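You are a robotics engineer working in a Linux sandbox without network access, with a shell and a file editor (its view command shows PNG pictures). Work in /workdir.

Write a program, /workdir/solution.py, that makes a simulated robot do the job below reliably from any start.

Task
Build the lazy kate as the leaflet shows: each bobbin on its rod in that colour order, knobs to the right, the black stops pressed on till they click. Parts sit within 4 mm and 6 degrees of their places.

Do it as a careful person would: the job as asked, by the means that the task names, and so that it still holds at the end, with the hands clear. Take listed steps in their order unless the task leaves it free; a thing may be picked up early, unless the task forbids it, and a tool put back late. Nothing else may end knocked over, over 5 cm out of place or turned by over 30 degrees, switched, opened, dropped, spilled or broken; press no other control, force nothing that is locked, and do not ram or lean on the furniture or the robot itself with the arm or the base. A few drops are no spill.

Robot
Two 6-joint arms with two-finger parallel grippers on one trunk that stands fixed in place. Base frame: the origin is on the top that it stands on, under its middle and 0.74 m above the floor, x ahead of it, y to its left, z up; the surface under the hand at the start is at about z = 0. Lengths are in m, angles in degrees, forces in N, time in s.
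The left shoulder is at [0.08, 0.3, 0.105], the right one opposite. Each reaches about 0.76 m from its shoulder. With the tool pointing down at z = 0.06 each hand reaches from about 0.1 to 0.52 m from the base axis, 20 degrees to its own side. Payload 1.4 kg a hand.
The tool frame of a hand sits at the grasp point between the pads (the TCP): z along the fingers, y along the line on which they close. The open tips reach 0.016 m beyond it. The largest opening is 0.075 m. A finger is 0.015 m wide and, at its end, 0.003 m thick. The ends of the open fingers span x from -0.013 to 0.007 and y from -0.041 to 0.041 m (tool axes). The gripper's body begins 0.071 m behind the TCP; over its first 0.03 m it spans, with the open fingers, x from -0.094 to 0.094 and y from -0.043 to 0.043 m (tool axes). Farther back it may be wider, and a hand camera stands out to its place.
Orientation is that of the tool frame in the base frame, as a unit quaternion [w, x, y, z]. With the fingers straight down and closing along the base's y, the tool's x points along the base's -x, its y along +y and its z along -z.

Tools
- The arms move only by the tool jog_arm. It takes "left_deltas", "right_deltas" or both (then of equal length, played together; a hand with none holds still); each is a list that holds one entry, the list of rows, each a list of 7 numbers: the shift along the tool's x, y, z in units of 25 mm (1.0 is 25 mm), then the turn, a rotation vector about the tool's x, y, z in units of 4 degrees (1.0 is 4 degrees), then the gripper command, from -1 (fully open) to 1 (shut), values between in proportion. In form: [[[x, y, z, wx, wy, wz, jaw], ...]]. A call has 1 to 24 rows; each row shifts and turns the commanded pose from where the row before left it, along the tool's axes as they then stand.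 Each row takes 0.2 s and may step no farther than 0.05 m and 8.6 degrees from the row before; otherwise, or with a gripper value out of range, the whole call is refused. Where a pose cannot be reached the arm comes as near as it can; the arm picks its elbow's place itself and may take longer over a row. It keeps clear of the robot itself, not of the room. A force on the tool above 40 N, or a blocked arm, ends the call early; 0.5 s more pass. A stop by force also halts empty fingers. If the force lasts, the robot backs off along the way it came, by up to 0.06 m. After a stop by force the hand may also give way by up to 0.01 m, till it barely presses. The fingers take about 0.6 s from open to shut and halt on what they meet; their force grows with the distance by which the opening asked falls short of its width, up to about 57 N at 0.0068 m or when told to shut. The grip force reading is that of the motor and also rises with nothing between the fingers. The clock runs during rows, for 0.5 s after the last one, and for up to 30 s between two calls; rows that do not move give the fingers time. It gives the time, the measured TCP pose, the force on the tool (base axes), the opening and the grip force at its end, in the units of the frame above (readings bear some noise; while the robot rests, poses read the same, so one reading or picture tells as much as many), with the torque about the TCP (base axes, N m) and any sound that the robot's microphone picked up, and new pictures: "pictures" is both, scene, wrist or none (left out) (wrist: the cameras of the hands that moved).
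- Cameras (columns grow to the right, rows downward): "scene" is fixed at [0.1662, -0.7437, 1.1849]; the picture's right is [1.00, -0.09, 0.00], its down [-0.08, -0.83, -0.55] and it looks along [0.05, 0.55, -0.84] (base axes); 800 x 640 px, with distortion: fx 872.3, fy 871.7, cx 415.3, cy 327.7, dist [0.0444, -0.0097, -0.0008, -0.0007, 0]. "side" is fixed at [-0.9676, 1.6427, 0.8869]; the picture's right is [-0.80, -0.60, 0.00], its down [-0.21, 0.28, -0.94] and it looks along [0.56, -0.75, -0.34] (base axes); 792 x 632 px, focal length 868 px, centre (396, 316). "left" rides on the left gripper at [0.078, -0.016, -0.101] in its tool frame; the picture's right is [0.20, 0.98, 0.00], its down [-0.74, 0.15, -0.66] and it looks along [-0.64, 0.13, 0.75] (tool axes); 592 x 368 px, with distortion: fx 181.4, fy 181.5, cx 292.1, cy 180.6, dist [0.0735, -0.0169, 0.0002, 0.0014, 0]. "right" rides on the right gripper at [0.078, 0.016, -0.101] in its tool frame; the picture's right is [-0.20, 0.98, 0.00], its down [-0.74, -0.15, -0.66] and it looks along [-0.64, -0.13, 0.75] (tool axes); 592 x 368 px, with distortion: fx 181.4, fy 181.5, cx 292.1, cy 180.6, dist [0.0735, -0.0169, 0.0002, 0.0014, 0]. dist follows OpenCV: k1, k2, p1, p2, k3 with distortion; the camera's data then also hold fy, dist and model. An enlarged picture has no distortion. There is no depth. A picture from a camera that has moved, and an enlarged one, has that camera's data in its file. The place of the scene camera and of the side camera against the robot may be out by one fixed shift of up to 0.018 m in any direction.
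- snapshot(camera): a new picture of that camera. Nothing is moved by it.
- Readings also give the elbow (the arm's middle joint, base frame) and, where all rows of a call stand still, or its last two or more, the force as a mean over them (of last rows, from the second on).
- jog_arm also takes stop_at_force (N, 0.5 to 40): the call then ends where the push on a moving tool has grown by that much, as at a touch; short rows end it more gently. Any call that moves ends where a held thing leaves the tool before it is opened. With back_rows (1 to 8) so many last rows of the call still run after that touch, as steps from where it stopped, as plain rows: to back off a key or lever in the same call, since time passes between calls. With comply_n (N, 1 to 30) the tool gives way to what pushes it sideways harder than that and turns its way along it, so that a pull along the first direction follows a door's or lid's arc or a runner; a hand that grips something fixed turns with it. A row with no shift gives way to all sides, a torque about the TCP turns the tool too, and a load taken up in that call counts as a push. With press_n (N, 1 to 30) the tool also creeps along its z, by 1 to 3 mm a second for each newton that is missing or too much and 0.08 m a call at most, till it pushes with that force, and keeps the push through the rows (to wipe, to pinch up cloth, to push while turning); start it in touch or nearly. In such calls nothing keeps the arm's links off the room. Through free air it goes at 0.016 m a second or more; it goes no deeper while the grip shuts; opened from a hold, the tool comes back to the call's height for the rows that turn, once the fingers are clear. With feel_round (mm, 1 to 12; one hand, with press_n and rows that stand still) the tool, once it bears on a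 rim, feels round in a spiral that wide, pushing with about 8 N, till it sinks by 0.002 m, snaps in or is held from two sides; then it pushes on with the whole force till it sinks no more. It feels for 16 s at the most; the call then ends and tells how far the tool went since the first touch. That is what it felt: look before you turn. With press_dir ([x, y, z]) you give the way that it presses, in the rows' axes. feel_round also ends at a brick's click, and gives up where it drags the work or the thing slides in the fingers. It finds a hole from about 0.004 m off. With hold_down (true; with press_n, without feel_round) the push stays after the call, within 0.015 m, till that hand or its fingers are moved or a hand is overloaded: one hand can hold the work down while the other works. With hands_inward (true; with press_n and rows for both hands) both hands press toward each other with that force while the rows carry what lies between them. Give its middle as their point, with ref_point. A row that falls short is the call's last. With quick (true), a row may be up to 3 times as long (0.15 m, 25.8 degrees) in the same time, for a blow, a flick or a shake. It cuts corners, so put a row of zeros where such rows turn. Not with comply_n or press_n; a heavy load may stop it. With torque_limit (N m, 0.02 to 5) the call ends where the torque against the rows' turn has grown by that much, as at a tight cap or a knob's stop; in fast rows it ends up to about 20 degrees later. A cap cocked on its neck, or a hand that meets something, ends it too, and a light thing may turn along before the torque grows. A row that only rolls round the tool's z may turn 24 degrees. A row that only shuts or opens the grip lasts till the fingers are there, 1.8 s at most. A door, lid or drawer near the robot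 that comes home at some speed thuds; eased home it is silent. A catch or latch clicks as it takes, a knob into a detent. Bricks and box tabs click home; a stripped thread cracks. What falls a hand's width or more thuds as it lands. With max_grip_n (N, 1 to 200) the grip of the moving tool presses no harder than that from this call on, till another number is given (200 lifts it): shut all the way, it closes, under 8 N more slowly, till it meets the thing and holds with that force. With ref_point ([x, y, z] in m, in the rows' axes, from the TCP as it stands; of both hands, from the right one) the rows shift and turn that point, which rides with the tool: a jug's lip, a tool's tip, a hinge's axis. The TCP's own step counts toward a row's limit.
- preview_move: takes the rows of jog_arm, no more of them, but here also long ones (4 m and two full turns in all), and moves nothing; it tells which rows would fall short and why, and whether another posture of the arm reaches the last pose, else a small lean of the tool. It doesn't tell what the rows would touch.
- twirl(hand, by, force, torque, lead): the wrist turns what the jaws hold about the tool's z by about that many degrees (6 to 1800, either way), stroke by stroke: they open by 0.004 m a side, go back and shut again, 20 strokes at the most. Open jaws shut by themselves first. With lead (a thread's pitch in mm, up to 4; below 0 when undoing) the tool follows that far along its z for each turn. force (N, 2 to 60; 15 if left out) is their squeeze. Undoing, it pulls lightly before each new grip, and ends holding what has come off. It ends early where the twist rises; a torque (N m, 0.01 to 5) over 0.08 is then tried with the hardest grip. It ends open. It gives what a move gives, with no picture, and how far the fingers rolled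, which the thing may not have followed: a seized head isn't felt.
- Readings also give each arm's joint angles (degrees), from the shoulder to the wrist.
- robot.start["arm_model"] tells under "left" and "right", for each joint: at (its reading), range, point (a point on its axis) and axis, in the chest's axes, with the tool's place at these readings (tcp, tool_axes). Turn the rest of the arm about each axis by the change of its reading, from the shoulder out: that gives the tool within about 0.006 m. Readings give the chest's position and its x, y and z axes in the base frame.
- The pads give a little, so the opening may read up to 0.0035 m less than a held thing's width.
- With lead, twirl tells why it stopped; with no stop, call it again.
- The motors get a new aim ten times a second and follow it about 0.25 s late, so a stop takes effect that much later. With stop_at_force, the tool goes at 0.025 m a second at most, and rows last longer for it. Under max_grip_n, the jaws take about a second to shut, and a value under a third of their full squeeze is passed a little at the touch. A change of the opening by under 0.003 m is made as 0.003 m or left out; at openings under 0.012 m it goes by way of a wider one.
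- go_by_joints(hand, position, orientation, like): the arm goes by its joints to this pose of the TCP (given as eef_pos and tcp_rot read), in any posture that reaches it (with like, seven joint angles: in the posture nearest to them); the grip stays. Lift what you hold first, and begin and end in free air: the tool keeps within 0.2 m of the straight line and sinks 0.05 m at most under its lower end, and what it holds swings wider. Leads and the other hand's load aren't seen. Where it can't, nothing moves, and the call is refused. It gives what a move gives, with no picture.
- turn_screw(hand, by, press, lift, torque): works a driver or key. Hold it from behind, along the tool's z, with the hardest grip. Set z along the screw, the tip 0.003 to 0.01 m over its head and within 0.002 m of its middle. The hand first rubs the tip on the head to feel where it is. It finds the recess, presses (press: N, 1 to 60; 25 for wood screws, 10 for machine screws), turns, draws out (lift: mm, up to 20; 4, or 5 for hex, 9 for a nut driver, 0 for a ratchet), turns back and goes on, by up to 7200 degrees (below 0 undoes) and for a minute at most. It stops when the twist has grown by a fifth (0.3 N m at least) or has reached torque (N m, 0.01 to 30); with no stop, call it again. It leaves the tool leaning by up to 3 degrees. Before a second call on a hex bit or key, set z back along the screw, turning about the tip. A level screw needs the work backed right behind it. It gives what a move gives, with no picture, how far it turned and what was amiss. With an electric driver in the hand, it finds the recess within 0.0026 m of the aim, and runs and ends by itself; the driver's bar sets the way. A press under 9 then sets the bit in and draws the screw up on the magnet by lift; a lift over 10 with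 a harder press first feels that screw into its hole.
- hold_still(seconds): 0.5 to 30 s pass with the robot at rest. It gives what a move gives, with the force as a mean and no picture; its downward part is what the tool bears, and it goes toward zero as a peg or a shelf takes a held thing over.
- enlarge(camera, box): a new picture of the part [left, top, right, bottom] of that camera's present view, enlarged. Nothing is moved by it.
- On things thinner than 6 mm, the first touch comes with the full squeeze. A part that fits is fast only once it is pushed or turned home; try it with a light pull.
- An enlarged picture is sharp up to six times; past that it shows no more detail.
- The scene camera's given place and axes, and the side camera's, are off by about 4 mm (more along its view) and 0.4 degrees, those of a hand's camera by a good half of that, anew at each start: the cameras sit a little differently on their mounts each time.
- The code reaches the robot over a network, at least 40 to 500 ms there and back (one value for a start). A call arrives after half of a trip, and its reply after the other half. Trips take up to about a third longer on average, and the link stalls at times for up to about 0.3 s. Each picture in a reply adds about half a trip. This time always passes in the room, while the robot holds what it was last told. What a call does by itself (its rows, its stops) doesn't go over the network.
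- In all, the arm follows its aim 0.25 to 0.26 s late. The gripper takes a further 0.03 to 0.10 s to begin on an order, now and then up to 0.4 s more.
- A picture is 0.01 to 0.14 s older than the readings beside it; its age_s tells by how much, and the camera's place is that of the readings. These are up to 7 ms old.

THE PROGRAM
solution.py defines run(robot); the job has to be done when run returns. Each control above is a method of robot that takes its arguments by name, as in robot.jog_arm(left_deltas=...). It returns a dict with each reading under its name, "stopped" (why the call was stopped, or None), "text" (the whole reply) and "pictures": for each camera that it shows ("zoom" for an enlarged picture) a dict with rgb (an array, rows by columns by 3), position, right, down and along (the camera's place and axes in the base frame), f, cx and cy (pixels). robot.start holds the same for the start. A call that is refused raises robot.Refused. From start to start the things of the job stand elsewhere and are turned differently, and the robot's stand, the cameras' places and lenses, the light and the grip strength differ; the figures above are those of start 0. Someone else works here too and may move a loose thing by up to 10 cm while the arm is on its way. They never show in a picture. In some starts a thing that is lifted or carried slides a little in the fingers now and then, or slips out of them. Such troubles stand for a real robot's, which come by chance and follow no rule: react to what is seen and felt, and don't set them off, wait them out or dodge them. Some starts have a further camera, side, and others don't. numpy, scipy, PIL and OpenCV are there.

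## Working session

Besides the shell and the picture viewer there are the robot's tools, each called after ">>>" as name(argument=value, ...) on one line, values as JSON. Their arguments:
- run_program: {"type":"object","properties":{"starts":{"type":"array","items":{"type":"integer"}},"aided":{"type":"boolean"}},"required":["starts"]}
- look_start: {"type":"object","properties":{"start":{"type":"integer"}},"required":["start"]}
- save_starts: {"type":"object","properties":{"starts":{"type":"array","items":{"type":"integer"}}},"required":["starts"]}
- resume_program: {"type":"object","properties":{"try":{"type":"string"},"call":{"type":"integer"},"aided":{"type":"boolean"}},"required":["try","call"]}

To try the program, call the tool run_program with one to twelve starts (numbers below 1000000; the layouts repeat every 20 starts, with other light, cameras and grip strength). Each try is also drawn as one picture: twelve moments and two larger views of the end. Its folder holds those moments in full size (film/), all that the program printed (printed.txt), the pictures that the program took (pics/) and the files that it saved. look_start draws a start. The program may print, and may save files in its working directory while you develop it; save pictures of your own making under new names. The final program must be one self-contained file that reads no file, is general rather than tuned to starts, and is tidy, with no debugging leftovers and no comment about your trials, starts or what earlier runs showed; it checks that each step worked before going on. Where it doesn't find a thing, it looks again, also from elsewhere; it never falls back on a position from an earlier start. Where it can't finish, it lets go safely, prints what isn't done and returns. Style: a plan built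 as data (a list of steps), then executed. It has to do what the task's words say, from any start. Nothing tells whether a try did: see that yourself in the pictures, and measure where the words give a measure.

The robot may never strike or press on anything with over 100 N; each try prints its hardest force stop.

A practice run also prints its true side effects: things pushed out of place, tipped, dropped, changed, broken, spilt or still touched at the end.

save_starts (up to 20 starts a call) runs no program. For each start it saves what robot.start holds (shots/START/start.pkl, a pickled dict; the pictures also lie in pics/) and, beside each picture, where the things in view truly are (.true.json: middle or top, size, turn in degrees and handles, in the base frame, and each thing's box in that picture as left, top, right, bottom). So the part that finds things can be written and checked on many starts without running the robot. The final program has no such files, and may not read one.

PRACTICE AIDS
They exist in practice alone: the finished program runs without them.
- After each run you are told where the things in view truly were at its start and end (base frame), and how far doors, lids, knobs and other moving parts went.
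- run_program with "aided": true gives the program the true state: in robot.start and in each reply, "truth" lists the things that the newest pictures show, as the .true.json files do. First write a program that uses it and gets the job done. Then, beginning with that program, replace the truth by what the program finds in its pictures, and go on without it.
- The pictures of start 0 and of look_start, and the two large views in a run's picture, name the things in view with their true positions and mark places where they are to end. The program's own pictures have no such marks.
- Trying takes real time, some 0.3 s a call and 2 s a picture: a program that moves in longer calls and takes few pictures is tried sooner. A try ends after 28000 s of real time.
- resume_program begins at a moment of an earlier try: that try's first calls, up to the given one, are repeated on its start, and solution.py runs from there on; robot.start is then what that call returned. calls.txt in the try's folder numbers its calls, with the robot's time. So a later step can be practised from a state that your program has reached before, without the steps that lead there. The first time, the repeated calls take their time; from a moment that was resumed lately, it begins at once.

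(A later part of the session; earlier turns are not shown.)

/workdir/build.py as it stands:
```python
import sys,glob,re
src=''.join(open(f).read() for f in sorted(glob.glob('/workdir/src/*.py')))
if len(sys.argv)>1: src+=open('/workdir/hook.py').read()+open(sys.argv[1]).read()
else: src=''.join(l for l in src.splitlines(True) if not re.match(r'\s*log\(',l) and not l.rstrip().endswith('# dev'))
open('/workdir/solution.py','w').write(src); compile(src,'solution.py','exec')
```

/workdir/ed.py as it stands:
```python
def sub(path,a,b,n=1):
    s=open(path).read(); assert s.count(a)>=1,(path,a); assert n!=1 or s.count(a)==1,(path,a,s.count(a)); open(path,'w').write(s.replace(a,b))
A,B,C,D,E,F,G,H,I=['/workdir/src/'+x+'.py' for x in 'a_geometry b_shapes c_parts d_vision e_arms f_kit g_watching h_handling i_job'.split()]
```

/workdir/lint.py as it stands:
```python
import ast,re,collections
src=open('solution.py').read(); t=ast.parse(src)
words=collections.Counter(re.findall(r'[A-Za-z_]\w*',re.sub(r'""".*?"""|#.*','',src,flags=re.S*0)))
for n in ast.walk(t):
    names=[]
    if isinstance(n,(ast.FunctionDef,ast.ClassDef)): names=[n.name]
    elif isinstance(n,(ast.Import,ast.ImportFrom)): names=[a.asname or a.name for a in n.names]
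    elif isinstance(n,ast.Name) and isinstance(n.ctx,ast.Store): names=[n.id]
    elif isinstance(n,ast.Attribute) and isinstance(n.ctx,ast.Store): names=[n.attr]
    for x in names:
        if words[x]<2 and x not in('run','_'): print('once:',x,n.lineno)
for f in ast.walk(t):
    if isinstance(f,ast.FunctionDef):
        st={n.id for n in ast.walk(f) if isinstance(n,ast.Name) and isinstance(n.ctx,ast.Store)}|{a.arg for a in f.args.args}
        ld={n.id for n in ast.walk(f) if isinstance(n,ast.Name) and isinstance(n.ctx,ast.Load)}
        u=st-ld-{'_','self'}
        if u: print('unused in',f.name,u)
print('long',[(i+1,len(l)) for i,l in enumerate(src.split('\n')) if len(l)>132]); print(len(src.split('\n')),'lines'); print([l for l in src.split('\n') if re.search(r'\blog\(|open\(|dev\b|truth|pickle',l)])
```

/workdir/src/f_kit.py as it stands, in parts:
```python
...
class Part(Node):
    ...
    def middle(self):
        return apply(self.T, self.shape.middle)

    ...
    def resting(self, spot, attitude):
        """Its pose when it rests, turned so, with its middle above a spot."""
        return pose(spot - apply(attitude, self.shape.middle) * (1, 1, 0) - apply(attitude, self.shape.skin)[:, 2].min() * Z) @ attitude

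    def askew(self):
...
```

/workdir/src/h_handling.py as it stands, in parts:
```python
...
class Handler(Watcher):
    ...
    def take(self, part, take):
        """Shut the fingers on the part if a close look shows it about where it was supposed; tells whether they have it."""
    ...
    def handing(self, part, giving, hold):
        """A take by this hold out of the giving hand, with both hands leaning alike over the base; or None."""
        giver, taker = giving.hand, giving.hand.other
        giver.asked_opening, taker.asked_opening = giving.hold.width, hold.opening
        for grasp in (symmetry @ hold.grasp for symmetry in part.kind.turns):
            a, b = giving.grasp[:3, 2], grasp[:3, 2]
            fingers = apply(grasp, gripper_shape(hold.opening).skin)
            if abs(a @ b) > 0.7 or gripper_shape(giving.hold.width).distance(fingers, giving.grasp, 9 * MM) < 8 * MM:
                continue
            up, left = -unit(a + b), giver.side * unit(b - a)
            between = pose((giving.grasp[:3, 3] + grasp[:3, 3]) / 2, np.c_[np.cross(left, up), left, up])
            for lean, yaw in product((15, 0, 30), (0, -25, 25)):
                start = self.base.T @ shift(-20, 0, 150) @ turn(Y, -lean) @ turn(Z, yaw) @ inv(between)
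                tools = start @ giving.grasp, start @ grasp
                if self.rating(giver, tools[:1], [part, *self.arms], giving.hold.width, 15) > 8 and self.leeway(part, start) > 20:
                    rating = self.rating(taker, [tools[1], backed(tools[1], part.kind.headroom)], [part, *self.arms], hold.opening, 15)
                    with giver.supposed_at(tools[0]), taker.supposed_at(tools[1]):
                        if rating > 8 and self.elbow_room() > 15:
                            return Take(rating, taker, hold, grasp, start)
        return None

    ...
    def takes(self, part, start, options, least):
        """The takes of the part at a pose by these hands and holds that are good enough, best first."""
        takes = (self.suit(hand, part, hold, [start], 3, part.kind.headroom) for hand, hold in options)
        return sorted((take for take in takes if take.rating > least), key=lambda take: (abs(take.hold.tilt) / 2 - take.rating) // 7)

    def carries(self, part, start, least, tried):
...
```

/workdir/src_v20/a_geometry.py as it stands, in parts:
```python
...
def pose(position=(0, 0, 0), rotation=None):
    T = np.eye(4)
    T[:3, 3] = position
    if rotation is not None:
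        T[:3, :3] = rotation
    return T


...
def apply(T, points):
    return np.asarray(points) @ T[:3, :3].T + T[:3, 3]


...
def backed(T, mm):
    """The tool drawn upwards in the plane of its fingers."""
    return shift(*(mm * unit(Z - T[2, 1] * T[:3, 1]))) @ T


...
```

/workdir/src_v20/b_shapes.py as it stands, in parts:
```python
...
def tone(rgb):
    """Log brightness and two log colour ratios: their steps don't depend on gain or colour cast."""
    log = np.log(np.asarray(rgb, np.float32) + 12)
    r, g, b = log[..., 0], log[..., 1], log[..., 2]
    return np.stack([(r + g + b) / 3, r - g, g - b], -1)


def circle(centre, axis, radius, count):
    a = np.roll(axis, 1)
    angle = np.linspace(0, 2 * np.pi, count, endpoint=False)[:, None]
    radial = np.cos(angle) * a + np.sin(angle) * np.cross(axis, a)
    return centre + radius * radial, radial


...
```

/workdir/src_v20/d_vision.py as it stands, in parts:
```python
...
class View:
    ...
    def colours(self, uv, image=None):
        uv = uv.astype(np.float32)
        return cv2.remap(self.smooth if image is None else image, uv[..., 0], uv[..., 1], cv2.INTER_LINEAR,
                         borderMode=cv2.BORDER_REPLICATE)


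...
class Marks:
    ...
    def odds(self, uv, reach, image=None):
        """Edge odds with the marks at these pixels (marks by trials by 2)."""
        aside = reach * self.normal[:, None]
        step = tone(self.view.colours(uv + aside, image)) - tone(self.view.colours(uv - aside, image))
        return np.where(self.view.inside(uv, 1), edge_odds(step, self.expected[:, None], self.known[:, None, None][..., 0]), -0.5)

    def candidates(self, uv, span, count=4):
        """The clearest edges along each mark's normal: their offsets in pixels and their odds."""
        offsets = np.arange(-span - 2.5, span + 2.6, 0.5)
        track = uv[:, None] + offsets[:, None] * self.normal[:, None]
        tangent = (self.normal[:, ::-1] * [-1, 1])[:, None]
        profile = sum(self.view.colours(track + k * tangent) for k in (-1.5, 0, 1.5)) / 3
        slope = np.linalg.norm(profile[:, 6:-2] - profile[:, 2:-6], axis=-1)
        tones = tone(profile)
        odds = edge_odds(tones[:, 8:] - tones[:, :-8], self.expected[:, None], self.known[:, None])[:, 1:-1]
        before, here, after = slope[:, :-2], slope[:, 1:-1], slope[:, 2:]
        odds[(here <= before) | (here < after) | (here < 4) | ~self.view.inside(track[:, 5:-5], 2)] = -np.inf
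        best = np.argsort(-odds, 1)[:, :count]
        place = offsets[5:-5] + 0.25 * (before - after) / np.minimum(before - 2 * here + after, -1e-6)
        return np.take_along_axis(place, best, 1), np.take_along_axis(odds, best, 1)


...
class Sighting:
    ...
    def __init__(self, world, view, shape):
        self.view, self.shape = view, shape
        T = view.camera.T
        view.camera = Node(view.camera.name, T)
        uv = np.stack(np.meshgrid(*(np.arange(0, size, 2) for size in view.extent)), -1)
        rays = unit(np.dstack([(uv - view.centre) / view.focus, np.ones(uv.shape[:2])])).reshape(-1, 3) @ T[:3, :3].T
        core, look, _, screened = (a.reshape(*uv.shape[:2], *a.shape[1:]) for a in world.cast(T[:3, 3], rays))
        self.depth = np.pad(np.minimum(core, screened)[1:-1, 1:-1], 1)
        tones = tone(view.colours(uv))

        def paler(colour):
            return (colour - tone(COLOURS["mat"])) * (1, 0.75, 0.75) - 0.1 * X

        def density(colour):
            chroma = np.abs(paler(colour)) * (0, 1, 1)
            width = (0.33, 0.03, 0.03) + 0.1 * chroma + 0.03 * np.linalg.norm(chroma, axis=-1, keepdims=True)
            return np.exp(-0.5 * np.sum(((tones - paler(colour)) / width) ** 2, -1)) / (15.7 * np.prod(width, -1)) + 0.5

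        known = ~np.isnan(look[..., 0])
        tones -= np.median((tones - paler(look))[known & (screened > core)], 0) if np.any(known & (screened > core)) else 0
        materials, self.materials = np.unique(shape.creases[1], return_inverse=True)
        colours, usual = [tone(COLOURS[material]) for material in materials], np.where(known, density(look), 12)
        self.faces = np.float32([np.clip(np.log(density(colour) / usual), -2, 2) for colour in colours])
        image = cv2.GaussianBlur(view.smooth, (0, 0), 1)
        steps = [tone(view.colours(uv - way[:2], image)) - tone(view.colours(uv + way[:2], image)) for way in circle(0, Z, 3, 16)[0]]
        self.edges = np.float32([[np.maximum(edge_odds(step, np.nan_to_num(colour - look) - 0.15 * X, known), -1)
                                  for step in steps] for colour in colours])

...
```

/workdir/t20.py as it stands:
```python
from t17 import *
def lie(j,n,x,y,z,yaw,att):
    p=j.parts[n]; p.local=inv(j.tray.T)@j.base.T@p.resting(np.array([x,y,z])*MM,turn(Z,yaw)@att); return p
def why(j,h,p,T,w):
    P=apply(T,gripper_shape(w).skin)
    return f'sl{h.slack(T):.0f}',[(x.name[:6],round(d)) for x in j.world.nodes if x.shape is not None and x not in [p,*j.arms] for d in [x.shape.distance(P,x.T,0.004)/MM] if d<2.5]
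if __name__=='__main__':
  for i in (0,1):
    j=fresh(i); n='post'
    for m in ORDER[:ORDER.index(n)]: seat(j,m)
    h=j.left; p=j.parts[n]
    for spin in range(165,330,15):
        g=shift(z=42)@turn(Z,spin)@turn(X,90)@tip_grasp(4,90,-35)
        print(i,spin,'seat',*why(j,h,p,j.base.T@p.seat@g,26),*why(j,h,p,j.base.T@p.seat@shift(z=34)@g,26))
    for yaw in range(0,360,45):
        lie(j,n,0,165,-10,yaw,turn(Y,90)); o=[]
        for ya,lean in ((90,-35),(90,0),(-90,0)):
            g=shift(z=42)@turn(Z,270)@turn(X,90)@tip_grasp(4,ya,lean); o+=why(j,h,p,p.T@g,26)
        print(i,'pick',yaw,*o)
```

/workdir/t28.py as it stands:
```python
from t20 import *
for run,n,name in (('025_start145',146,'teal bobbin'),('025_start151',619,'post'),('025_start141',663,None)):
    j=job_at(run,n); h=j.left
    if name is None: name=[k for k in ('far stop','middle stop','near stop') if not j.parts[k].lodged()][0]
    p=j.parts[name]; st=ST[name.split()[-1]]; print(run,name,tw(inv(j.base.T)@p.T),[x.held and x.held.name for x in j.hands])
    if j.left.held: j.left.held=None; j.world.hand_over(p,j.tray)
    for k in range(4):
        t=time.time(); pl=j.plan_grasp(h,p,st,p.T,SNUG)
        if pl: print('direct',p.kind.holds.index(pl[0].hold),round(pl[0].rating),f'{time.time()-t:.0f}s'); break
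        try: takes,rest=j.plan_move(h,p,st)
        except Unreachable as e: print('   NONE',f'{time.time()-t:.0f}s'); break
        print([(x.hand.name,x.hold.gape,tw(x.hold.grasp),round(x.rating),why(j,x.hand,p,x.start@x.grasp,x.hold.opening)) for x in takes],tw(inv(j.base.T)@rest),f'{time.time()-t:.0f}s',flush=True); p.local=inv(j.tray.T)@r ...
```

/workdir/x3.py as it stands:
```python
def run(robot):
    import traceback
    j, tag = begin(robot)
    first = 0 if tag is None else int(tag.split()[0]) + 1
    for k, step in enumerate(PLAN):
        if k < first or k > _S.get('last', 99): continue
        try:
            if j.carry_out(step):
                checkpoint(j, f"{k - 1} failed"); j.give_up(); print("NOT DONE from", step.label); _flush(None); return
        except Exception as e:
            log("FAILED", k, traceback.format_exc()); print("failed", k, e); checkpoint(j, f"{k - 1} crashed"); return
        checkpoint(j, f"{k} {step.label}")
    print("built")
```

```bash
cd /workdir; cat > e6.py <<'E'
from ed import *
sub(D,'''        steps = [tone(view.colours(uv - way[:2], image)) - tone(view.colours(uv + way[:2], image)) for way in circle(0, Z, 3, 16)[0]]
''','''        ways = circle(0, Z, 3, 16)[0][:, :2]
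        steps = [tone(view.colours(uv - way, image)) - tone(view.colours(uv + way, image)) for way in ways]
''')
sub(F,'''        return pose(spot - apply(attitude, self.shape.middle) * (1, 1, 0) - apply(attitude, self.shape.skin)[:, 2].min() * Z) @ attitude
''','''        middle, lowest = apply(attitude, self.shape.middle), apply(attitude, self.shape.skin)[:, 2].min()
        return pose(spot - (*middle[:2], lowest)) @ attitude
''')
sub(H,'''                    rating = self.rating(taker, [tools[1], backed(tools[1], part.kind.headroom)], [part, *self.arms], hold.opening, 15)
''','''                    way = [tools[1], backed(tools[1], part.kind.headroom)]
                    rating = self.rating(taker, way, [part, *self.arms], hold.opening, 15)
''')
sub(H,'''        return sorted((take for take in takes if take.rating > least), key=lambda take: (abs(take.hold.tilt) / 2 - take.rating) // 7)
''','''        takes = [take for take in takes if take.rating > least]
        return sorted(takes, key=lambda take: (abs(take.hold.tilt) / 2 - take.rating) // 7)
''')
sub(D,'self.known[:, None, None][..., 0]','self.known[:, None]')
E
python3 e6.py; export OMP_NUM_THREADS=1 OPENBLAS_NUM_THREADS=1; python3 build.py && python3 lint.py; python3 t28.py | cut -c1-200; python3 build.py x3.py; rm -rf src_v21; cp -r src src_v21
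```

```text
once: __len__ 524
long []
2135 lines
['    log = np.log(np.asarray(rgb, np.float32) + 12)', '    return np.clip(np.log((0.9 * this_edge + 0.1 * any_edge + 1e-9) / (0.3 * plain + 0.7 * any_edge + 1e-9)) + 1, -2, 4)', '        self.faces = np.float32([np.clip(np.log(density(colour) / usual), -2, 2) for colour in colours])']
025_start145 teal bobbin [ 48.9 134.   15.9   0.2 -70.2   0.5] [None, 'far rod']
[('left', 5, array([   0. ,   -4.1,   10.3, -119.3, -119.3,  -15.7]), 0, ('sl15', [('red bo', 2)]))] [  6.7 164.9  16.2  -0.   -0.1   0.1] 11s
direct 0 12 0s
025_start151 post [-101.8   23.9   16.3   83.1   51.3  -62.5] [None, None]
[('left', 14, array([ 13. ,  -3.5,  36.5, -95.9,  12.6, 137. ]), -3, ('sl48', [('base', 1)]))] [-30.  -81.8  -4.1  75.7  58.1 -58.1] 31s
[('right', 14, array([  12.7,   -3.4,   51.2, -152.5,   20.1,   79.4]), 8, ('sl15', []))] [  0.1  97.  -10.    0.    0.    0. ] 2s
direct 0 12 0s
025_start141 far stop [ 12.6 -36.6  87.3  35.9  36.6 -92.1] ['far stop', 'far rod']
[('left', 14, array([   0. ,    0. ,   10. , -127.3,  127.3,    0. ]), 11, ('sl23', []))] [ 18.1 267.1   0.7   0.1  -0.   -0.7] 5s
direct 0 12 0s
```

>>> run_program(starts=[160,161,162,163,164,165,166,167,168,169,170,171])

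```text
start 160: the program ran to its end; ended at 874 s after 438 calls; force stops 0; side effects: none; picture: runs/026_start160/film.png
truly, at the start (base frame, m): kate side board middle [0.317, 0.34, 0.039], turned -90.0 degrees; kate side board middle [0.317, 0.4, 0.039], turned -90.0 degrees; red plying bobbin middle [0.411, 0.17, 0.035], turned 0.0 degrees; bobbin rod middle [0.242, -0.308, 0.027], turned -178.0 degrees; yellow plying bobbin middle [0.231, 0.17, 0.035], turned 0.0 degrees; bobbin rod middle [0.317, -0.308, 0.027], turned -178.0 degrees; teal plying bobbin middle [0.321, 0.17, 0.035], turned 0.0 degrees; bobbin rod middle [0.392, -0.308, 0.027], turned -178.0 degrees; yarn guide post middle [0.407, 0.27, 0.054], turned -90.0 degrees; rod stop middle [0.219, 0.27, 0.019], turned 0.0 degrees; rod stop middle [0.274, 0.27, 0.019], turned 0.0 degrees; rod stop middle [0.329, 0.27, 0.019], turned 0.0 degrees; cream napkin middle [0.327, -0.542, 0.022], its own corners [[0.408, -0.472, 0.001], [0.369, -0.593, 0.001], [0.342, -0.657, 0.001], [0.297, -0.487, 0.045]], 24% lying open; lazy kate leaflet middle [0.605, -0.069, 0.133], turned -84.0 degrees; yellow t-shirt middle [0.286, 0.58, 0.032], its own corners (two of the hem, then the upper outer ends) [[0.29, 0.501, 0.001], [0.282, 0.573, 0.001], [0.384, 0.629, 0.001], [0.209, 0.525, 0.001]], the middle of its top edge [0.308, 0.664, 0.005], 20% lying open; lazy kate base middle [0.315, 0.005, 0.018], turned -90.0 degrees
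truly, at the end (base frame, m): kate side board middle [0.327, -0.046, 0.047], turned -90.0 degrees; kate side board middle [0.326, 0.056, 0.047], turned -90.0 degrees; red plying bobbin middle [0.258, 0.007, 0.057], turned 0.0 degrees; bobbin rod middle [0.394, 0.0, 0.059], turned -180.0 degrees; yellow plying bobbin middle [0.326, 0.006, 0.057], turned 0.0 degrees; bobbin rod middle [0.326, -0.001, 0.059], turned -180.0 degrees; teal plying bobbin middle [0.394, 0.006, 0.057], turned 0.0 degrees; bobbin rod middle [0.258, 0.0, 0.059], turned -180.0 degrees; yarn guide post middle [0.208, 0.006, 0.056], turned -88.0 degrees; rod stop middle [0.258, 0.074, 0.059], turned 0.0 degrees; rod stop middle [0.326, 0.073, 0.059], turned 0.0 degrees; rod stop middle [0.394, 0.074, 0.059], turned 0.0 degrees; lazy kate base middle [0.315, 0.005, 0.018], turned -90.0 degrees; lazy kate kit board middle [0.317, 0.005, 0.014], turned -90.0 degrees; lazy kate leaflet middle [0.605, -0.069, 0.133], turned -84.0 degrees; cream napkin middle [0.327, -0.542, 0.022], its own corners [[0.408, -0.472, 0.001], [0.369, -0.593, 0.001], [0.342, -0.657, 0.001], [0.297, -0.487, 0.045]], 24% lying open
built

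start 161: the program ran to its end; ended at 817 s after 430 calls; force stops 0; side effects: none; picture: runs/026_start161/film.png
truly, at the start (base frame, m): kate side board middle [0.267, 0.29, 0.039], turned -90.0 degrees; kate side board middle [0.267, 0.35, 0.039], turned -90.0 degrees; red plying bobbin middle [0.361, 0.12, 0.035], turned 0.0 degrees; bobbin rod middle [0.192, -0.358, 0.027], turned -178.0 degrees; yellow plying bobbin middle [0.181, 0.12, 0.035], turned 0.0 degrees; bobbin rod middle [0.267, -0.358, 0.027], turned -178.0 degrees; teal plying bobbin middle [0.271, 0.12, 0.035], turned 0.0 degrees; bobbin rod middle [0.342, -0.358, 0.027], turned -178.0 degrees; yarn guide post middle [0.357, 0.22, 0.054], turned -90.0 degrees; rod stop middle [0.169, 0.22, 0.019], turned 0.0 degrees; rod stop middle [0.224, 0.22, 0.019], turned 0.0 degrees; rod stop middle [0.279, 0.22, 0.019], turned 0.0 degrees; lazy kate leaflet middle [0.561, -0.104, 0.133], turned -84.0 degrees; yellow t-shirt middle [0.236, 0.53, 0.032], its own corners (two of the hem, then the upper outer ends) [[0.24, 0.451, 0.001], [0.232, 0.523, 0.001], [0.334, 0.579, 0.001], [0.159, 0.475, 0.001]], the middle of its top edge [0.258, 0.614, 0.005], 20% lying open; lazy kate base middle [0.265, -0.045, 0.018], turned -90.0 degrees; lazy kate kit board middle [0.267, -0.045, 0.014], turned -90.0 degrees
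truly, at the end (base frame, m): kate side board middle [0.277, -0.096, 0.047], turned -90.0 degrees; kate side board middle [0.277, 0.006, 0.047], turned -90.0 degrees; red plying bobbin middle [0.209, -0.045, 0.057], turned 0.0 degrees; bobbin rod middle [0.345, -0.052, 0.059], turned 0.0 degrees; yellow plying bobbin middle [0.277, -0.044, 0.057], turned -1.0 degrees; bobbin rod middle [0.277, -0.05, 0.059], turned 0.0 degrees; teal plying bobbin middle [0.345, -0.045, 0.057], turned -1.0 degrees; bobbin rod middle [0.209, -0.052, 0.059], turned 180.0 degrees; yarn guide post middle [0.158, -0.045, 0.056], turned -89.0 degrees; rod stop middle [0.209, 0.022, 0.059], turned 0.0 degrees; rod stop middle [0.278, 0.024, 0.059], turned 0.0 degrees; rod stop middle [0.345, 0.022, 0.059], turned 0.0 degrees; lazy kate base middle [0.265, -0.045, 0.018], turned -90.0 degrees; lazy kate kit board middle [0.267, -0.045, 0.014], turned -90.0 degrees; lazy kate leaflet middle [0.561, -0.104, 0.133], turned -84.0 degrees; cream napkin middle [0.277, -0.592, 0.022], its own corners [[0.358, -0.522, 0.001], [0.319, -0.643, 0.001], [0.292, -0.707, 0.001], [0.247, -0.537, 0.045]], 24% lying open
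built

start 162: the program ran to its end; ended at 737 s after 449 calls; force stops 0; side effects: none; picture: runs/026_start162/film.png
truly, at the start (base frame, m): kate side board middle [0.317, 0.34, 0.039], turned -90.0 degrees; kate side board middle [0.317, 0.4, 0.039], turned -90.0 degrees; red plying bobbin middle [0.411, 0.17, 0.035], turned 0.0 degrees; bobbin rod middle [0.242, -0.308, 0.027], turned -178.0 degrees; yellow plying bobbin middle [0.231, 0.17, 0.035], turned 0.0 degrees; bobbin rod middle [0.317, -0.308, 0.027], turned -178.0 degrees; teal plying bobbin middle [0.321, 0.17, 0.035], turned 0.0 degrees; bobbin rod middle [0.392, -0.308, 0.027], turned -178.0 degrees; yarn guide post middle [0.407, 0.27, 0.054], turned -90.0 degrees; rod stop middle [0.219, 0.27, 0.019], turned 0.0 degrees; rod stop middle [0.274, 0.27, 0.019], turned 0.0 degrees; rod stop middle [0.329, 0.27, 0.019], turned 0.0 degrees; cream napkin middle [0.327, -0.542, 0.022], its own corners [[0.408, -0.472, 0.001], [0.369, -0.593, 0.001], [0.342, -0.657, 0.001], [0.297, -0.487, 0.045]], 24% lying open; yellow t-shirt middle [0.286, 0.58, 0.032], its own corners (two of the hem, then the upper outer ends) [[0.29, 0.501, 0.001], [0.282, 0.573, 0.001], [0.384, 0.629, 0.001], [0.209, 0.525, 0.001]], the middle of its top edge [0.308, 0.664, 0.005], 20% lying open; lazy kate base middle [0.315, 0.005, 0.018], turned -90.0 degrees; lazy kate kit board middle [0.317, 0.005, 0.014], turned -90.0 degrees
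truly, at the end (base frame, m): kate side board middle [0.327, -0.045, 0.047], turned -90.0 degrees; kate side board middle [0.326, 0.057, 0.047], turned -90.0 degrees; red plying bobbin middle [0.258, 0.006, 0.057], turned 0.0 degrees; bobbin rod middle [0.395, 0.0, 0.059], turned -179.0 degrees; yellow plying bobbin middle [0.326, 0.006, 0.057], turned 1.0 degrees; bobbin rod middle [0.326, 0.0, 0.059], turned -179.0 degrees; teal plying bobbin middle [0.394, 0.006, 0.057], turned 1.0 degrees; bobbin rod middle [0.258, 0.0, 0.059], turned -179.0 degrees; yarn guide post middle [0.207, 0.005, 0.056], turned -91.0 degrees; rod stop middle [0.258, 0.074, 0.059], turned 1.0 degrees; rod stop middle [0.326, 0.074, 0.059], turned 1.0 degrees; rod stop middle [0.394, 0.074, 0.059], turned 1.0 degrees; lazy kate base middle [0.315, 0.005, 0.018], turned -90.0 degrees; lazy kate kit board middle [0.317, 0.005, 0.014], turned -90.0 degrees; cream napkin middle [0.327, -0.542, 0.022], its own corners [[0.408, -0.472, 0.001], [0.369, -0.593, 0.001], [0.342, -0.657, 0.001], [0.297, -0.487, 0.045]], 24% lying open; lazy kate leaflet middle [0.616, -0.02, 0.133], turned -91.0 degrees
built

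start 163: the program ran to its end; ended at 799 s after 491 calls; force stops 0; side effects: none; picture: runs/026_start163/film.png
truly, at the start (base frame, m): kate side board middle [0.267, 0.29, 0.039], turned -90.0 degrees; kate side board middle [0.267, 0.35, 0.039], turned -90.0 degrees; red plying bobbin middle [0.361, 0.12, 0.035], turned 0.0 degrees; bobbin rod middle [0.192, -0.358, 0.027], turned -178.0 degrees; yellow plying bobbin middle [0.181, 0.12, 0.035], turned 0.0 degrees; bobbin rod middle [0.267, -0.358, 0.027], turned -178.0 degrees; teal plying bobbin middle [0.271, 0.12, 0.035], turned 0.0 degrees; bobbin rod middle [0.342, -0.358, 0.027], turned -178.0 degrees; yarn guide post middle [0.357, 0.22, 0.054], turned -90.0 degrees; rod stop middle [0.169, 0.22, 0.019], turned 0.0 degrees; rod stop middle [0.224, 0.22, 0.019], turned 0.0 degrees; rod stop middle [0.279, 0.22, 0.019], turned 0.0 degrees; lazy kate leaflet middle [0.545, -0.043, 0.133], turned -94.0 degrees; yellow t-shirt middle [0.236, 0.53, 0.032], its own corners (two of the hem, then the upper outer ends) [[0.24, 0.451, 0.001], [0.232, 0.523, 0.001], [0.334, 0.579, 0.001], [0.159, 0.475, 0.001]], the middle of its top edge [0.258, 0.614, 0.005], 20% lying open; lazy kate base middle [0.265, -0.045, 0.018], turned -90.0 degrees; lazy kate kit board middle [0.267, -0.045, 0.014], turned -90.0 degrees
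truly, at the end (base frame, m): kate side board middle [0.278, -0.092, 0.047], turned -89.0 degrees; kate side board middle [0.276, 0.01, 0.047], turned -89.0 degrees; red plying bobbin middle [0.209, -0.041, 0.057], turned 1.0 degrees; bobbin rod middle [0.346, -0.046, 0.059], turned -179.0 degrees; yellow plying bobbin middle [0.277, -0.042, 0.057], turned 1.0 degrees; bobbin rod middle [0.277, -0.047, 0.059], turned 1.0 degrees; teal plying bobbin middle [0.345, -0.04, 0.057], turned 1.0 degrees; bobbin rod middle [0.209, -0.047, 0.059], turned -179.0 degrees; yarn guide post middle [0.158, -0.044, 0.056], turned -87.0 degrees; rod stop middle [0.208, 0.027, 0.059], turned 1.0 degrees; rod stop middle [0.276, 0.027, 0.059], turned 1.0 degrees; rod stop middle [0.344, 0.028, 0.059], turned 1.0 degrees; lazy kate base middle [0.265, -0.041, 0.018], turned -89.0 degrees; lazy kate kit board middle [0.267, -0.045, 0.014], turned -90.0 degrees; lazy kate leaflet middle [0.545, -0.043, 0.133], turned -94.0 degrees; cream napkin middle [0.277, -0.592, 0.022], its own corners [[0.358, -0.522, 0.001], [0.319, -0.643, 0.001], [0.292, -0.707, 0.001], [0.247, -0.537, 0.045]], 24% lying open
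press the far stop on: the far stop didn't click
built

start 164: the program ran to its end; ended at 860 s after 500 calls; force stops 0; side effects: none; picture: runs/026_start164/film.png
truly, at the start (base frame, m): kate side board middle [0.317, 0.34, 0.039], turned -90.0 degrees; kate side board middle [0.317, 0.4, 0.039], turned -90.0 degrees; red plying bobbin middle [0.411, 0.17, 0.035], turned 0.0 degrees; bobbin rod middle [0.242, -0.308, 0.027], turned -178.0 degrees; yellow plying bobbin middle [0.231, 0.17, 0.035], turned 0.0 degrees; bobbin rod middle [0.317, -0.308, 0.027], turned -178.0 degrees; teal plying bobbin middle [0.321, 0.17, 0.035], turned 0.0 degrees; bobbin rod middle [0.392, -0.308, 0.027], turned -178.0 degrees; yarn guide post middle [0.407, 0.27, 0.054], turned -90.0 degrees; rod stop middle [0.219, 0.27, 0.019], turned 0.0 degrees; rod stop middle [0.274, 0.27, 0.019], turned 0.0 degrees; rod stop middle [0.329, 0.27, 0.019], turned 0.0 degrees; cream napkin middle [0.327, -0.542, 0.022], its own corners [[0.408, -0.472, 0.001], [0.369, -0.593, 0.001], [0.342, -0.657, 0.001], [0.297, -0.487, 0.045]], 24% lying open; yellow t-shirt middle [0.286, 0.58, 0.032], its own corners (two of the hem, then the upper outer ends) [[0.29, 0.501, 0.001], [0.282, 0.573, 0.001], [0.384, 0.629, 0.001], [0.209, 0.525, 0.001]], the middle of its top edge [0.308, 0.664, 0.005], 20% lying open; lazy kate base middle [0.315, 0.005, 0.018], turned -90.0 degrees; lazy kate kit board middle [0.317, 0.005, 0.014], turned -90.0 degrees
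truly, at the end (base frame, m): kate side board middle [0.327, -0.045, 0.047], turned -90.0 degrees; kate side board middle [0.327, 0.056, 0.047], turned -90.0 degrees; red plying bobbin middle [0.259, 0.007, 0.057], turned 0.0 degrees; bobbin rod middle [0.395, 0.0, 0.059], turned -179.0 degrees; yellow plying bobbin middle [0.327, 0.004, 0.057], turned -1.0 degrees; bobbin rod middle [0.327, -0.002, 0.059], turned 180.0 degrees; teal plying bobbin middle [0.395, 0.007, 0.057], turned 1.0 degrees; bobbin rod middle [0.259, 0.0, 0.059], turned 180.0 degrees; yarn guide post middle [0.208, 0.005, 0.056], turned -92.0 degrees; rod stop middle [0.259, 0.074, 0.059], turned 0.0 degrees; rod stop middle [0.327, 0.072, 0.059], turned 0.0 degrees; rod stop middle [0.394, 0.074, 0.059], turned 1.0 degrees; lazy kate base middle [0.315, 0.005, 0.018], turned -90.0 degrees; lazy kate kit board middle [0.317, 0.005, 0.014], turned -90.0 degrees; cream napkin middle [0.327, -0.542, 0.022], its own corners [[0.408, -0.472, 0.001], [0.369, -0.593, 0.001], [0.342, -0.657, 0.001], [0.297, -0.487, 0.045]], 24% lying open; lazy kate leaflet middle [0.596, 0.006, 0.133], turned -87.0 degrees
stand the right board in its slot: stopped in row 6 (left hand): the held thing left the tool; the commanded pose is now the measured one
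stand the left board in its slot: the left board slid in the fingers
built

start 165: the program ran to its end; ended at 706 s after 425 calls; force stops 0; side effects: none; picture: runs/026_start165/film.png
truly, at the start (base frame, m): kate side board middle [0.317, 0.34, 0.039], turned -90.0 degrees; kate side board middle [0.317, 0.4, 0.039], turned -90.0 degrees; red plying bobbin middle [0.411, 0.17, 0.035], turned 0.0 degrees; bobbin rod middle [0.242, -0.308, 0.027], turned -178.0 degrees; yellow plying bobbin middle [0.231, 0.17, 0.035], turned 0.0 degrees; bobbin rod middle [0.317, -0.308, 0.027], turned -178.0 degrees; teal plying bobbin middle [0.321, 0.17, 0.035], turned 0.0 degrees; bobbin rod middle [0.392, -0.308, 0.027], turned -178.0 degrees; yarn guide post middle [0.407, 0.27, 0.054], turned -90.0 degrees; rod stop middle [0.219, 0.27, 0.019], turned 0.0 degrees; rod stop middle [0.274, 0.27, 0.019], turned 0.0 degrees; rod stop middle [0.329, 0.27, 0.019], turned 0.0 degrees; cream napkin middle [0.327, -0.542, 0.022], its own corners [[0.408, -0.472, 0.001], [0.369, -0.593, 0.001], [0.342, -0.657, 0.001], [0.297, -0.487, 0.045]], 24% lying open; yellow t-shirt middle [0.286, 0.58, 0.032], its own corners (two of the hem, then the upper outer ends) [[0.29, 0.501, 0.001], [0.282, 0.573, 0.001], [0.384, 0.629, 0.001], [0.209, 0.525, 0.001]], the middle of its top edge [0.308, 0.664, 0.005], 20% lying open; lazy kate base middle [0.315, 0.005, 0.018], turned -90.0 degrees; lazy kate kit board middle [0.317, 0.005, 0.014], turned -90.0 degrees
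truly, at the end (base frame, m): kate side board middle [0.327, -0.046, 0.047], turned -90.0 degrees; kate side board middle [0.327, 0.056, 0.047], turned -90.0 degrees; red plying bobbin middle [0.258, 0.007, 0.057], turned 0.0 degrees; bobbin rod middle [0.394, -0.002, 0.059], turned 180.0 degrees; yellow plying bobbin middle [0.326, 0.006, 0.057], turned 0.0 degrees; bobbin rod middle [0.326, -0.001, 0.059], turned -180.0 degrees; teal plying bobbin middle [0.394, 0.004, 0.057], turned 0.0 degrees; bobbin rod middle [0.258, 0.0, 0.059], turned -180.0 degrees; yarn guide post middle [0.208, 0.005, 0.056], turned -91.0 degrees; rod stop middle [0.258, 0.074, 0.059], turned 0.0 degrees; rod stop middle [0.326, 0.073, 0.059], turned 0.0 degrees; rod stop middle [0.394, 0.072, 0.059], turned 180.0 degrees; lazy kate base middle [0.315, 0.005, 0.018], turned -90.0 degrees; lazy kate kit board middle [0.317, 0.005, 0.014], turned -90.0 degrees; cream napkin middle [0.327, -0.542, 0.022], its own corners [[0.408, -0.472, 0.001], [0.369, -0.593, 0.001], [0.342, -0.657, 0.001], [0.297, -0.487, 0.045]], 24% lying open; yellow t-shirt middle [0.286, 0.58, 0.032], its own corners (two of the hem, then the upper outer ends) [[0.29, 0.501, 0.001], [0.282, 0.573, 0.001], [0.384, 0.629, 0.001], [0.209, 0.525, 0.001]], the middle of its top edge [0.308, 0.664, 0.005], 20% lying open
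built

start 166: the program ran to its end; ended at 745 s after 500 calls; force stops 0; side effects: none; picture: runs/026_start166/film.png
truly, at the start (base frame, m): kate side board middle [0.267, 0.29, 0.039], turned -90.0 degrees; kate side board middle [0.267, 0.35, 0.039], turned -90.0 degrees; red plying bobbin middle [0.361, 0.12, 0.035], turned 0.0 degrees; bobbin rod middle [0.192, -0.358, 0.027], turned -178.0 degrees; yellow plying bobbin middle [0.181, 0.12, 0.035], turned 0.0 degrees; bobbin rod middle [0.267, -0.358, 0.027], turned -178.0 degrees; teal plying bobbin middle [0.271, 0.12, 0.035], turned 0.0 degrees; bobbin rod middle [0.342, -0.358, 0.027], turned -178.0 degrees; yarn guide post middle [0.357, 0.22, 0.054], turned -90.0 degrees; rod stop middle [0.169, 0.22, 0.019], turned 0.0 degrees; rod stop middle [0.224, 0.22, 0.019], turned 0.0 degrees; rod stop middle [0.279, 0.22, 0.019], turned 0.0 degrees; lazy kate leaflet middle [0.535, -0.134, 0.133], turned -92.0 degrees; yellow t-shirt middle [0.236, 0.53, 0.032], its own corners (two of the hem, then the upper outer ends) [[0.24, 0.451, 0.001], [0.232, 0.523, 0.001], [0.334, 0.579, 0.001], [0.159, 0.475, 0.001]], the middle of its top edge [0.258, 0.614, 0.005], 20% lying open; lazy kate base middle [0.265, -0.045, 0.018], turned -90.0 degrees; lazy kate kit board middle [0.267, -0.045, 0.014], turned -90.0 degrees
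truly, at the end (base frame, m): kate side board middle [0.275, -0.091, 0.047], turned -90.0 degrees; kate side board middle [0.276, 0.011, 0.047], turned -90.0 degrees; red plying bobbin middle [0.208, -0.039, 0.057], turned -1.0 degrees; bobbin rod middle [0.343, -0.047, 0.059], turned 180.0 degrees; yellow plying bobbin middle [0.276, -0.041, 0.057], turned -1.0 degrees; bobbin rod middle [0.276, -0.047, 0.059], turned 0.0 degrees; teal plying bobbin middle [0.343, -0.041, 0.057], turned 0.0 degrees; bobbin rod middle [0.208, -0.046, 0.059], turned 180.0 degrees; yarn guide post middle [0.157, -0.04, 0.056], turned -88.0 degrees; rod stop middle [0.209, 0.028, 0.059], turned 0.0 degrees; rod stop middle [0.276, 0.027, 0.059], turned 0.0 degrees; rod stop middle [0.344, 0.027, 0.059], turned 0.0 degrees; lazy kate base middle [0.264, -0.04, 0.018], turned -90.0 degrees; lazy kate kit board middle [0.267, -0.045, 0.014], turned -90.0 degrees; lazy kate leaflet middle [0.535, -0.134, 0.133], turned -92.0 degrees; cream napkin middle [0.277, -0.592, 0.022], its own corners [[0.358, -0.522, 0.001], [0.319, -0.643, 0.001], [0.292, -0.707, 0.001], [0.247, -0.537, 0.045]], 24% lying open
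built

start 167: the program ran to its end; ended at 713 s after 443 calls; force stops 0; side effects: none; picture: runs/026_start167/film.png
truly, at the start (base frame, m): kate side board middle [0.317, 0.34, 0.039], turned -90.0 degrees; kate side board middle [0.317, 0.4, 0.039], turned -90.0 degrees; red plying bobbin middle [0.411, 0.17, 0.035], turned 0.0 degrees; bobbin rod middle [0.242, -0.308, 0.027], turned -178.0 degrees; yellow plying bobbin middle [0.231, 0.17, 0.035], turned 0.0 degrees; bobbin rod middle [0.317, -0.308, 0.027], turned -178.0 degrees; teal plying bobbin middle [0.321, 0.17, 0.035], turned 0.0 degrees; bobbin rod middle [0.392, -0.308, 0.027], turned -178.0 degrees; yarn guide post middle [0.407, 0.27, 0.054], turned -90.0 degrees; rod stop middle [0.219, 0.27, 0.019], turned 0.0 degrees; rod stop middle [0.274, 0.27, 0.019], turned 0.0 degrees; rod stop middle [0.329, 0.27, 0.019], turned 0.0 degrees; cream napkin middle [0.327, -0.542, 0.022], its own corners [[0.408, -0.472, 0.001], [0.369, -0.593, 0.001], [0.342, -0.657, 0.001], [0.297, -0.487, 0.045]], 24% lying open; lazy kate leaflet middle [0.595, -0.071, 0.133], turned -91.0 degrees; yellow t-shirt middle [0.286, 0.58, 0.032], its own corners (two of the hem, then the upper outer ends) [[0.29, 0.501, 0.001], [0.282, 0.573, 0.001], [0.384, 0.629, 0.001], [0.209, 0.525, 0.001]], the middle of its top edge [0.308, 0.664, 0.005], 20% lying open; lazy kate base middle [0.315, 0.005, 0.018], turned -90.0 degrees
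truly, at the end (base frame, m): kate side board middle [0.326, -0.046, 0.047], turned -90.0 degrees; kate side board middle [0.326, 0.056, 0.047], turned -90.0 degrees; red plying bobbin middle [0.258, 0.005, 0.057], turned -1.0 degrees; bobbin rod middle [0.394, -0.002, 0.059], turned -180.0 degrees; yellow plying bobbin middle [0.326, 0.004, 0.057], turned 0.0 degrees; bobbin rod middle [0.326, -0.002, 0.059], turned 180.0 degrees; teal plying bobbin middle [0.394, 0.004, 0.057], turned 0.0 degrees; bobbin rod middle [0.258, -0.001, 0.059], turned 180.0 degrees; yarn guide post middle [0.207, 0.005, 0.056], turned -91.0 degrees; rod stop middle [0.258, 0.073, 0.059], turned 0.0 degrees; rod stop middle [0.326, 0.072, 0.059], turned 0.0 degrees; rod stop middle [0.394, 0.072, 0.059], turned 0.0 degrees; lazy kate base middle [0.314, 0.005, 0.018], turned -90.0 degrees; lazy kate kit board middle [0.317, 0.005, 0.014], turned -90.0 degrees; lazy kate leaflet middle [0.595, -0.071, 0.133], turned -91.0 degrees; cream napkin middle [0.327, -0.542, 0.022], its own corners [[0.408, -0.472, 0.001], [0.369, -0.593, 0.001], [0.342, -0.657, 0.001], [0.297, -0.487, 0.045]], 24% lying open
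built

start 168: the program ran to its end; ended at 806 s after 453 calls; force stops 0; side effects: none; picture: runs/026_start168/film.png
truly, at the start (base frame, m): kate side board middle [0.317, 0.34, 0.039], turned -90.0 degrees; kate side board middle [0.317, 0.4, 0.039], turned -90.0 degrees; red plying bobbin middle [0.411, 0.17, 0.035], turned 0.0 degrees; bobbin rod middle [0.242, -0.308, 0.027], turned -178.0 degrees; yellow plying bobbin middle [0.231, 0.17, 0.035], turned 0.0 degrees; bobbin rod middle [0.317, -0.308, 0.027], turned -178.0 degrees; teal plying bobbin middle [0.321, 0.17, 0.035], turned 0.0 degrees; bobbin rod middle [0.392, -0.308, 0.027], turned -178.0 degrees; yarn guide post middle [0.407, 0.27, 0.054], turned -90.0 degrees; rod stop middle [0.219, 0.27, 0.019], turned 0.0 degrees; rod stop middle [0.274, 0.27, 0.019], turned 0.0 degrees; rod stop middle [0.329, 0.27, 0.019], turned 0.0 degrees; cream napkin middle [0.327, -0.542, 0.022], its own corners [[0.408, -0.472, 0.001], [0.369, -0.593, 0.001], [0.342, -0.657, 0.001], [0.297, -0.487, 0.045]], 24% lying open; yellow t-shirt middle [0.286, 0.58, 0.032], its own corners (two of the hem, then the upper outer ends) [[0.29, 0.501, 0.001], [0.282, 0.573, 0.001], [0.384, 0.629, 0.001], [0.209, 0.525, 0.001]], the middle of its top edge [0.308, 0.664, 0.005], 20% lying open; lazy kate base middle [0.315, 0.005, 0.018], turned -90.0 degrees; lazy kate kit board middle [0.317, 0.005, 0.014], turned -90.0 degrees
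truly, at the end (base frame, m): kate side board middle [0.327, -0.045, 0.047], turned -90.0 degrees; kate side board middle [0.326, 0.057, 0.047], turned -90.0 degrees; red plying bobbin middle [0.258, 0.006, 0.057], turned 0.0 degrees; bobbin rod middle [0.394, 0.001, 0.059], turned -180.0 degrees; yellow plying bobbin middle [0.326, 0.006, 0.057], turned 0.0 degrees; bobbin rod middle [0.326, 0.001, 0.059], turned -180.0 degrees; teal plying bobbin middle [0.394, 0.007, 0.057], turned 0.0 degrees; bobbin rod middle [0.258, 0.001, 0.059], turned -180.0 degrees; yarn guide post middle [0.208, 0.006, 0.056], turned -91.0 degrees; rod stop middle [0.258, 0.075, 0.059], turned 0.0 degrees; rod stop middle [0.326, 0.075, 0.059], turned 0.0 degrees; rod stop middle [0.394, 0.075, 0.059], turned 0.0 degrees; lazy kate base middle [0.315, 0.006, 0.018], turned -90.0 degrees; lazy kate kit board middle [0.317, 0.005, 0.014], turned -90.0 degrees; lazy kate leaflet middle [0.598, -0.033, 0.133], turned -84.0 degrees; cream napkin middle [0.327, -0.542, 0.022], its own corners [[0.408, -0.472, 0.001], [0.369, -0.593, 0.001], [0.342, -0.657, 0.001], [0.297, -0.487, 0.045]], 24% lying open
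built

start 169: the program ran to its end; ended at 792 s after 446 calls; force stops 0; side effects: none; picture: runs/026_start169/film.png
truly, at the start (base frame, m): kate side board middle [0.317, 0.44, 0.039], turned -90.0 degrees; kate side board middle [0.317, 0.5, 0.039], turned -90.0 degrees; red plying bobbin middle [0.411, 0.27, 0.035], turned 0.0 degrees; bobbin rod middle [0.242, -0.208, 0.027], turned -178.0 degrees; yellow plying bobbin middle [0.231, 0.27, 0.035], turned 0.0 degrees; bobbin rod middle [0.317, -0.208, 0.027], turned -178.0 degrees; teal plying bobbin middle [0.321, 0.27, 0.035], turned 0.0 degrees; bobbin rod middle [0.392, -0.208, 0.027], turned -178.0 degrees; yarn guide post middle [0.407, 0.37, 0.054], turned -90.0 degrees; rod stop middle [0.219, 0.37, 0.019], turned 0.0 degrees; rod stop middle [0.274, 0.37, 0.019], turned 0.0 degrees; rod stop middle [0.329, 0.37, 0.019], turned 0.0 degrees; cream napkin middle [0.327, -0.442, 0.022], its own corners [[0.408, -0.372, 0.001], [0.369, -0.493, 0.001], [0.342, -0.557, 0.001], [0.297, -0.387, 0.045]], 24% lying open; lazy kate base middle [0.315, 0.105, 0.018], turned -90.0 degrees; lazy kate kit board middle [0.317, 0.105, 0.014], turned -90.0 degrees; lazy kate leaflet middle [0.615, 0.065, 0.133], turned -101.0 degrees
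truly, at the end (base frame, m): kate side board middle [0.325, 0.054, 0.047], turned -90.0 degrees; kate side board middle [0.325, 0.156, 0.047], turned -90.0 degrees; red plying bobbin middle [0.256, 0.107, 0.057], turned 0.0 degrees; bobbin rod middle [0.392, 0.1, 0.059], turned 180.0 degrees; yellow plying bobbin middle [0.325, 0.105, 0.057], turned -1.0 degrees; bobbin rod middle [0.325, 0.099, 0.059], turned -180.0 degrees; teal plying bobbin middle [0.392, 0.105, 0.057], turned 0.0 degrees; bobbin rod middle [0.257, 0.1, 0.059], turned 180.0 degrees; yarn guide post middle [0.207, 0.106, 0.056], turned -88.0 degrees; rod stop middle [0.257, 0.174, 0.059], turned 180.0 degrees; rod stop middle [0.325, 0.173, 0.059], turned 0.0 degrees; rod stop middle [0.393, 0.174, 0.059], turned 0.0 degrees; lazy kate base middle [0.313, 0.105, 0.018], turned -90.0 degrees; lazy kate kit board middle [0.317, 0.105, 0.014], turned -90.0 degrees; cream napkin middle [0.327, -0.442, 0.022], its own corners [[0.408, -0.372, 0.001], [0.369, -0.493, 0.001], [0.342, -0.557, 0.001], [0.297, -0.387, 0.045]], 24% lying open; lazy kate leaflet middle [0.615, 0.065, 0.133], turned -101.0 degrees
built

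start 170: the program ran to its end; ended at 721 s after 450 calls; force stops 0; side effects: none; picture: runs/026_start170/film.png
truly, at the start (base frame, m): kate side board middle [0.317, 0.29, 0.039], turned -90.0 degrees; kate side board middle [0.317, 0.35, 0.039], turned -90.0 degrees; red plying bobbin middle [0.411, 0.12, 0.035], turned 0.0 degrees; bobbin rod middle [0.242, -0.358, 0.027], turned -178.0 degrees; yellow plying bobbin middle [0.231, 0.12, 0.035], turned 0.0 degrees; bobbin rod middle [0.317, -0.358, 0.027], turned -178.0 degrees; teal plying bobbin middle [0.321, 0.12, 0.035], turned 0.0 degrees; bobbin rod middle [0.392, -0.358, 0.027], turned -178.0 degrees; yarn guide post middle [0.407, 0.22, 0.054], turned -90.0 degrees; rod stop middle [0.219, 0.22, 0.019], turned 0.0 degrees; rod stop middle [0.274, 0.22, 0.019], turned 0.0 degrees; rod stop middle [0.329, 0.22, 0.019], turned 0.0 degrees; yellow t-shirt middle [0.286, 0.53, 0.032], its own corners (two of the hem, then the upper outer ends) [[0.29, 0.451, 0.001], [0.282, 0.523, 0.001], [0.384, 0.579, 0.001], [0.209, 0.475, 0.001]], the middle of its top edge [0.308, 0.614, 0.005], 20% lying open; lazy kate base middle [0.315, -0.045, 0.018], turned -90.0 degrees; lazy kate leaflet middle [0.585, -0.071, 0.133], turned -91.0 degrees; lazy kate kit board middle [0.317, -0.045, 0.014], turned -90.0 degrees
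truly, at the end (base frame, m): kate side board middle [0.325, -0.096, 0.047], turned -90.0 degrees; kate side board middle [0.326, 0.006, 0.047], turned -90.0 degrees; red plying bobbin middle [0.257, -0.044, 0.057], turned -1.0 degrees; bobbin rod middle [0.394, -0.05, 0.059], turned 180.0 degrees; yellow plying bobbin middle [0.325, -0.045, 0.057], turned 0.0 degrees; bobbin rod middle [0.325, -0.051, 0.059], turned 179.0 degrees; teal plying bobbin middle [0.393, -0.044, 0.057], turned 0.0 degrees; bobbin rod middle [0.257, -0.05, 0.059], turned 179.0 degrees; yarn guide post middle [0.206, -0.044, 0.056], turned -89.0 degrees; rod stop middle [0.258, 0.024, 0.059], turned -1.0 degrees; rod stop middle [0.326, 0.023, 0.059], turned -1.0 degrees; rod stop middle [0.394, 0.024, 0.059], turned 0.0 degrees; lazy kate base middle [0.314, -0.045, 0.018], turned -90.0 degrees; lazy kate kit board middle [0.317, -0.045, 0.014], turned -90.0 degrees; lazy kate leaflet middle [0.585, -0.071, 0.133], turned -91.0 degrees; cream napkin middle [0.327, -0.592, 0.022], its own corners [[0.408, -0.522, 0.001], [0.369, -0.643, 0.001], [0.342, -0.707, 0.001], [0.297, -0.537, 0.045]], 24% lying open
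built

start 171: the program ran to its end; ended at 771 s after 443 calls; force stops 0; side effects: none; picture: runs/026_start171/film.png
truly, at the start (base frame, m): kate side board middle [0.317, 0.34, 0.039], turned -90.0 degrees; kate side board middle [0.317, 0.4, 0.039], turned -90.0 degrees; red plying bobbin middle [0.411, 0.17, 0.035], turned 0.0 degrees; bobbin rod middle [0.242, -0.308, 0.027], turned -178.0 degrees; yellow plying bobbin middle [0.231, 0.17, 0.035], turned 0.0 degrees; bobbin rod middle [0.317, -0.308, 0.027], turned -178.0 degrees; teal plying bobbin middle [0.321, 0.17, 0.035], turned 0.0 degrees; bobbin rod middle [0.392, -0.308, 0.027], turned -178.0 degrees; yarn guide post middle [0.407, 0.27, 0.054], turned -90.0 degrees; rod stop middle [0.219, 0.27, 0.019], turned 0.0 degrees; rod stop middle [0.274, 0.27, 0.019], turned 0.0 degrees; rod stop middle [0.329, 0.27, 0.019], turned 0.0 degrees; cream napkin middle [0.327, -0.542, 0.022], its own corners [[0.408, -0.472, 0.001], [0.369, -0.593, 0.001], [0.342, -0.657, 0.001], [0.297, -0.487, 0.045]], 24% lying open; yellow t-shirt middle [0.286, 0.58, 0.032], its own corners (two of the hem, then the upper outer ends) [[0.29, 0.501, 0.001], [0.282, 0.573, 0.001], [0.384, 0.629, 0.001], [0.209, 0.525, 0.001]], the middle of its top edge [0.308, 0.664, 0.005], 20% lying open; lazy kate base middle [0.315, 0.005, 0.018], turned -90.0 degrees; lazy kate kit board middle [0.317, 0.005, 0.014], turned -90.0 degrees
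truly, at the end (base frame, m): kate side board middle [0.327, -0.045, 0.047], turned -90.0 degrees; kate side board middle [0.327, 0.056, 0.047], turned -90.0 degrees; red plying bobbin middle [0.259, 0.007, 0.057], turned 0.0 degrees; bobbin rod middle [0.395, 0.001, 0.059], turned -180.0 degrees; yellow plying bobbin middle [0.328, 0.007, 0.057], turned 0.0 degrees; bobbin rod middle [0.327, 0.001, 0.059], turned 180.0 degrees; teal plying bobbin middle [0.395, 0.007, 0.057], turned 1.0 degrees; bobbin rod middle [0.259, 0.001, 0.059], turned -180.0 degrees; yarn guide post middle [0.208, 0.006, 0.056], turned -88.0 degrees; rod stop middle [0.259, 0.075, 0.059], turned 0.0 degrees; rod stop middle [0.327, 0.075, 0.059], turned 0.0 degrees; rod stop middle [0.395, 0.075, 0.059], turned 0.0 degrees; lazy kate base middle [0.315, 0.005, 0.018], turned -90.0 degrees; lazy kate kit board middle [0.317, 0.005, 0.014], turned -90.0 degrees; cream napkin middle [0.327, -0.542, 0.022], its own corners [[0.408, -0.472, 0.001], [0.369, -0.593, 0.001], [0.342, -0.657, 0.001], [0.297, -0.487, 0.045]], 24% lying open; lazy kate leaflet middle [0.618, -0.048, 0.133], turned -96.0 degrees
built
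```

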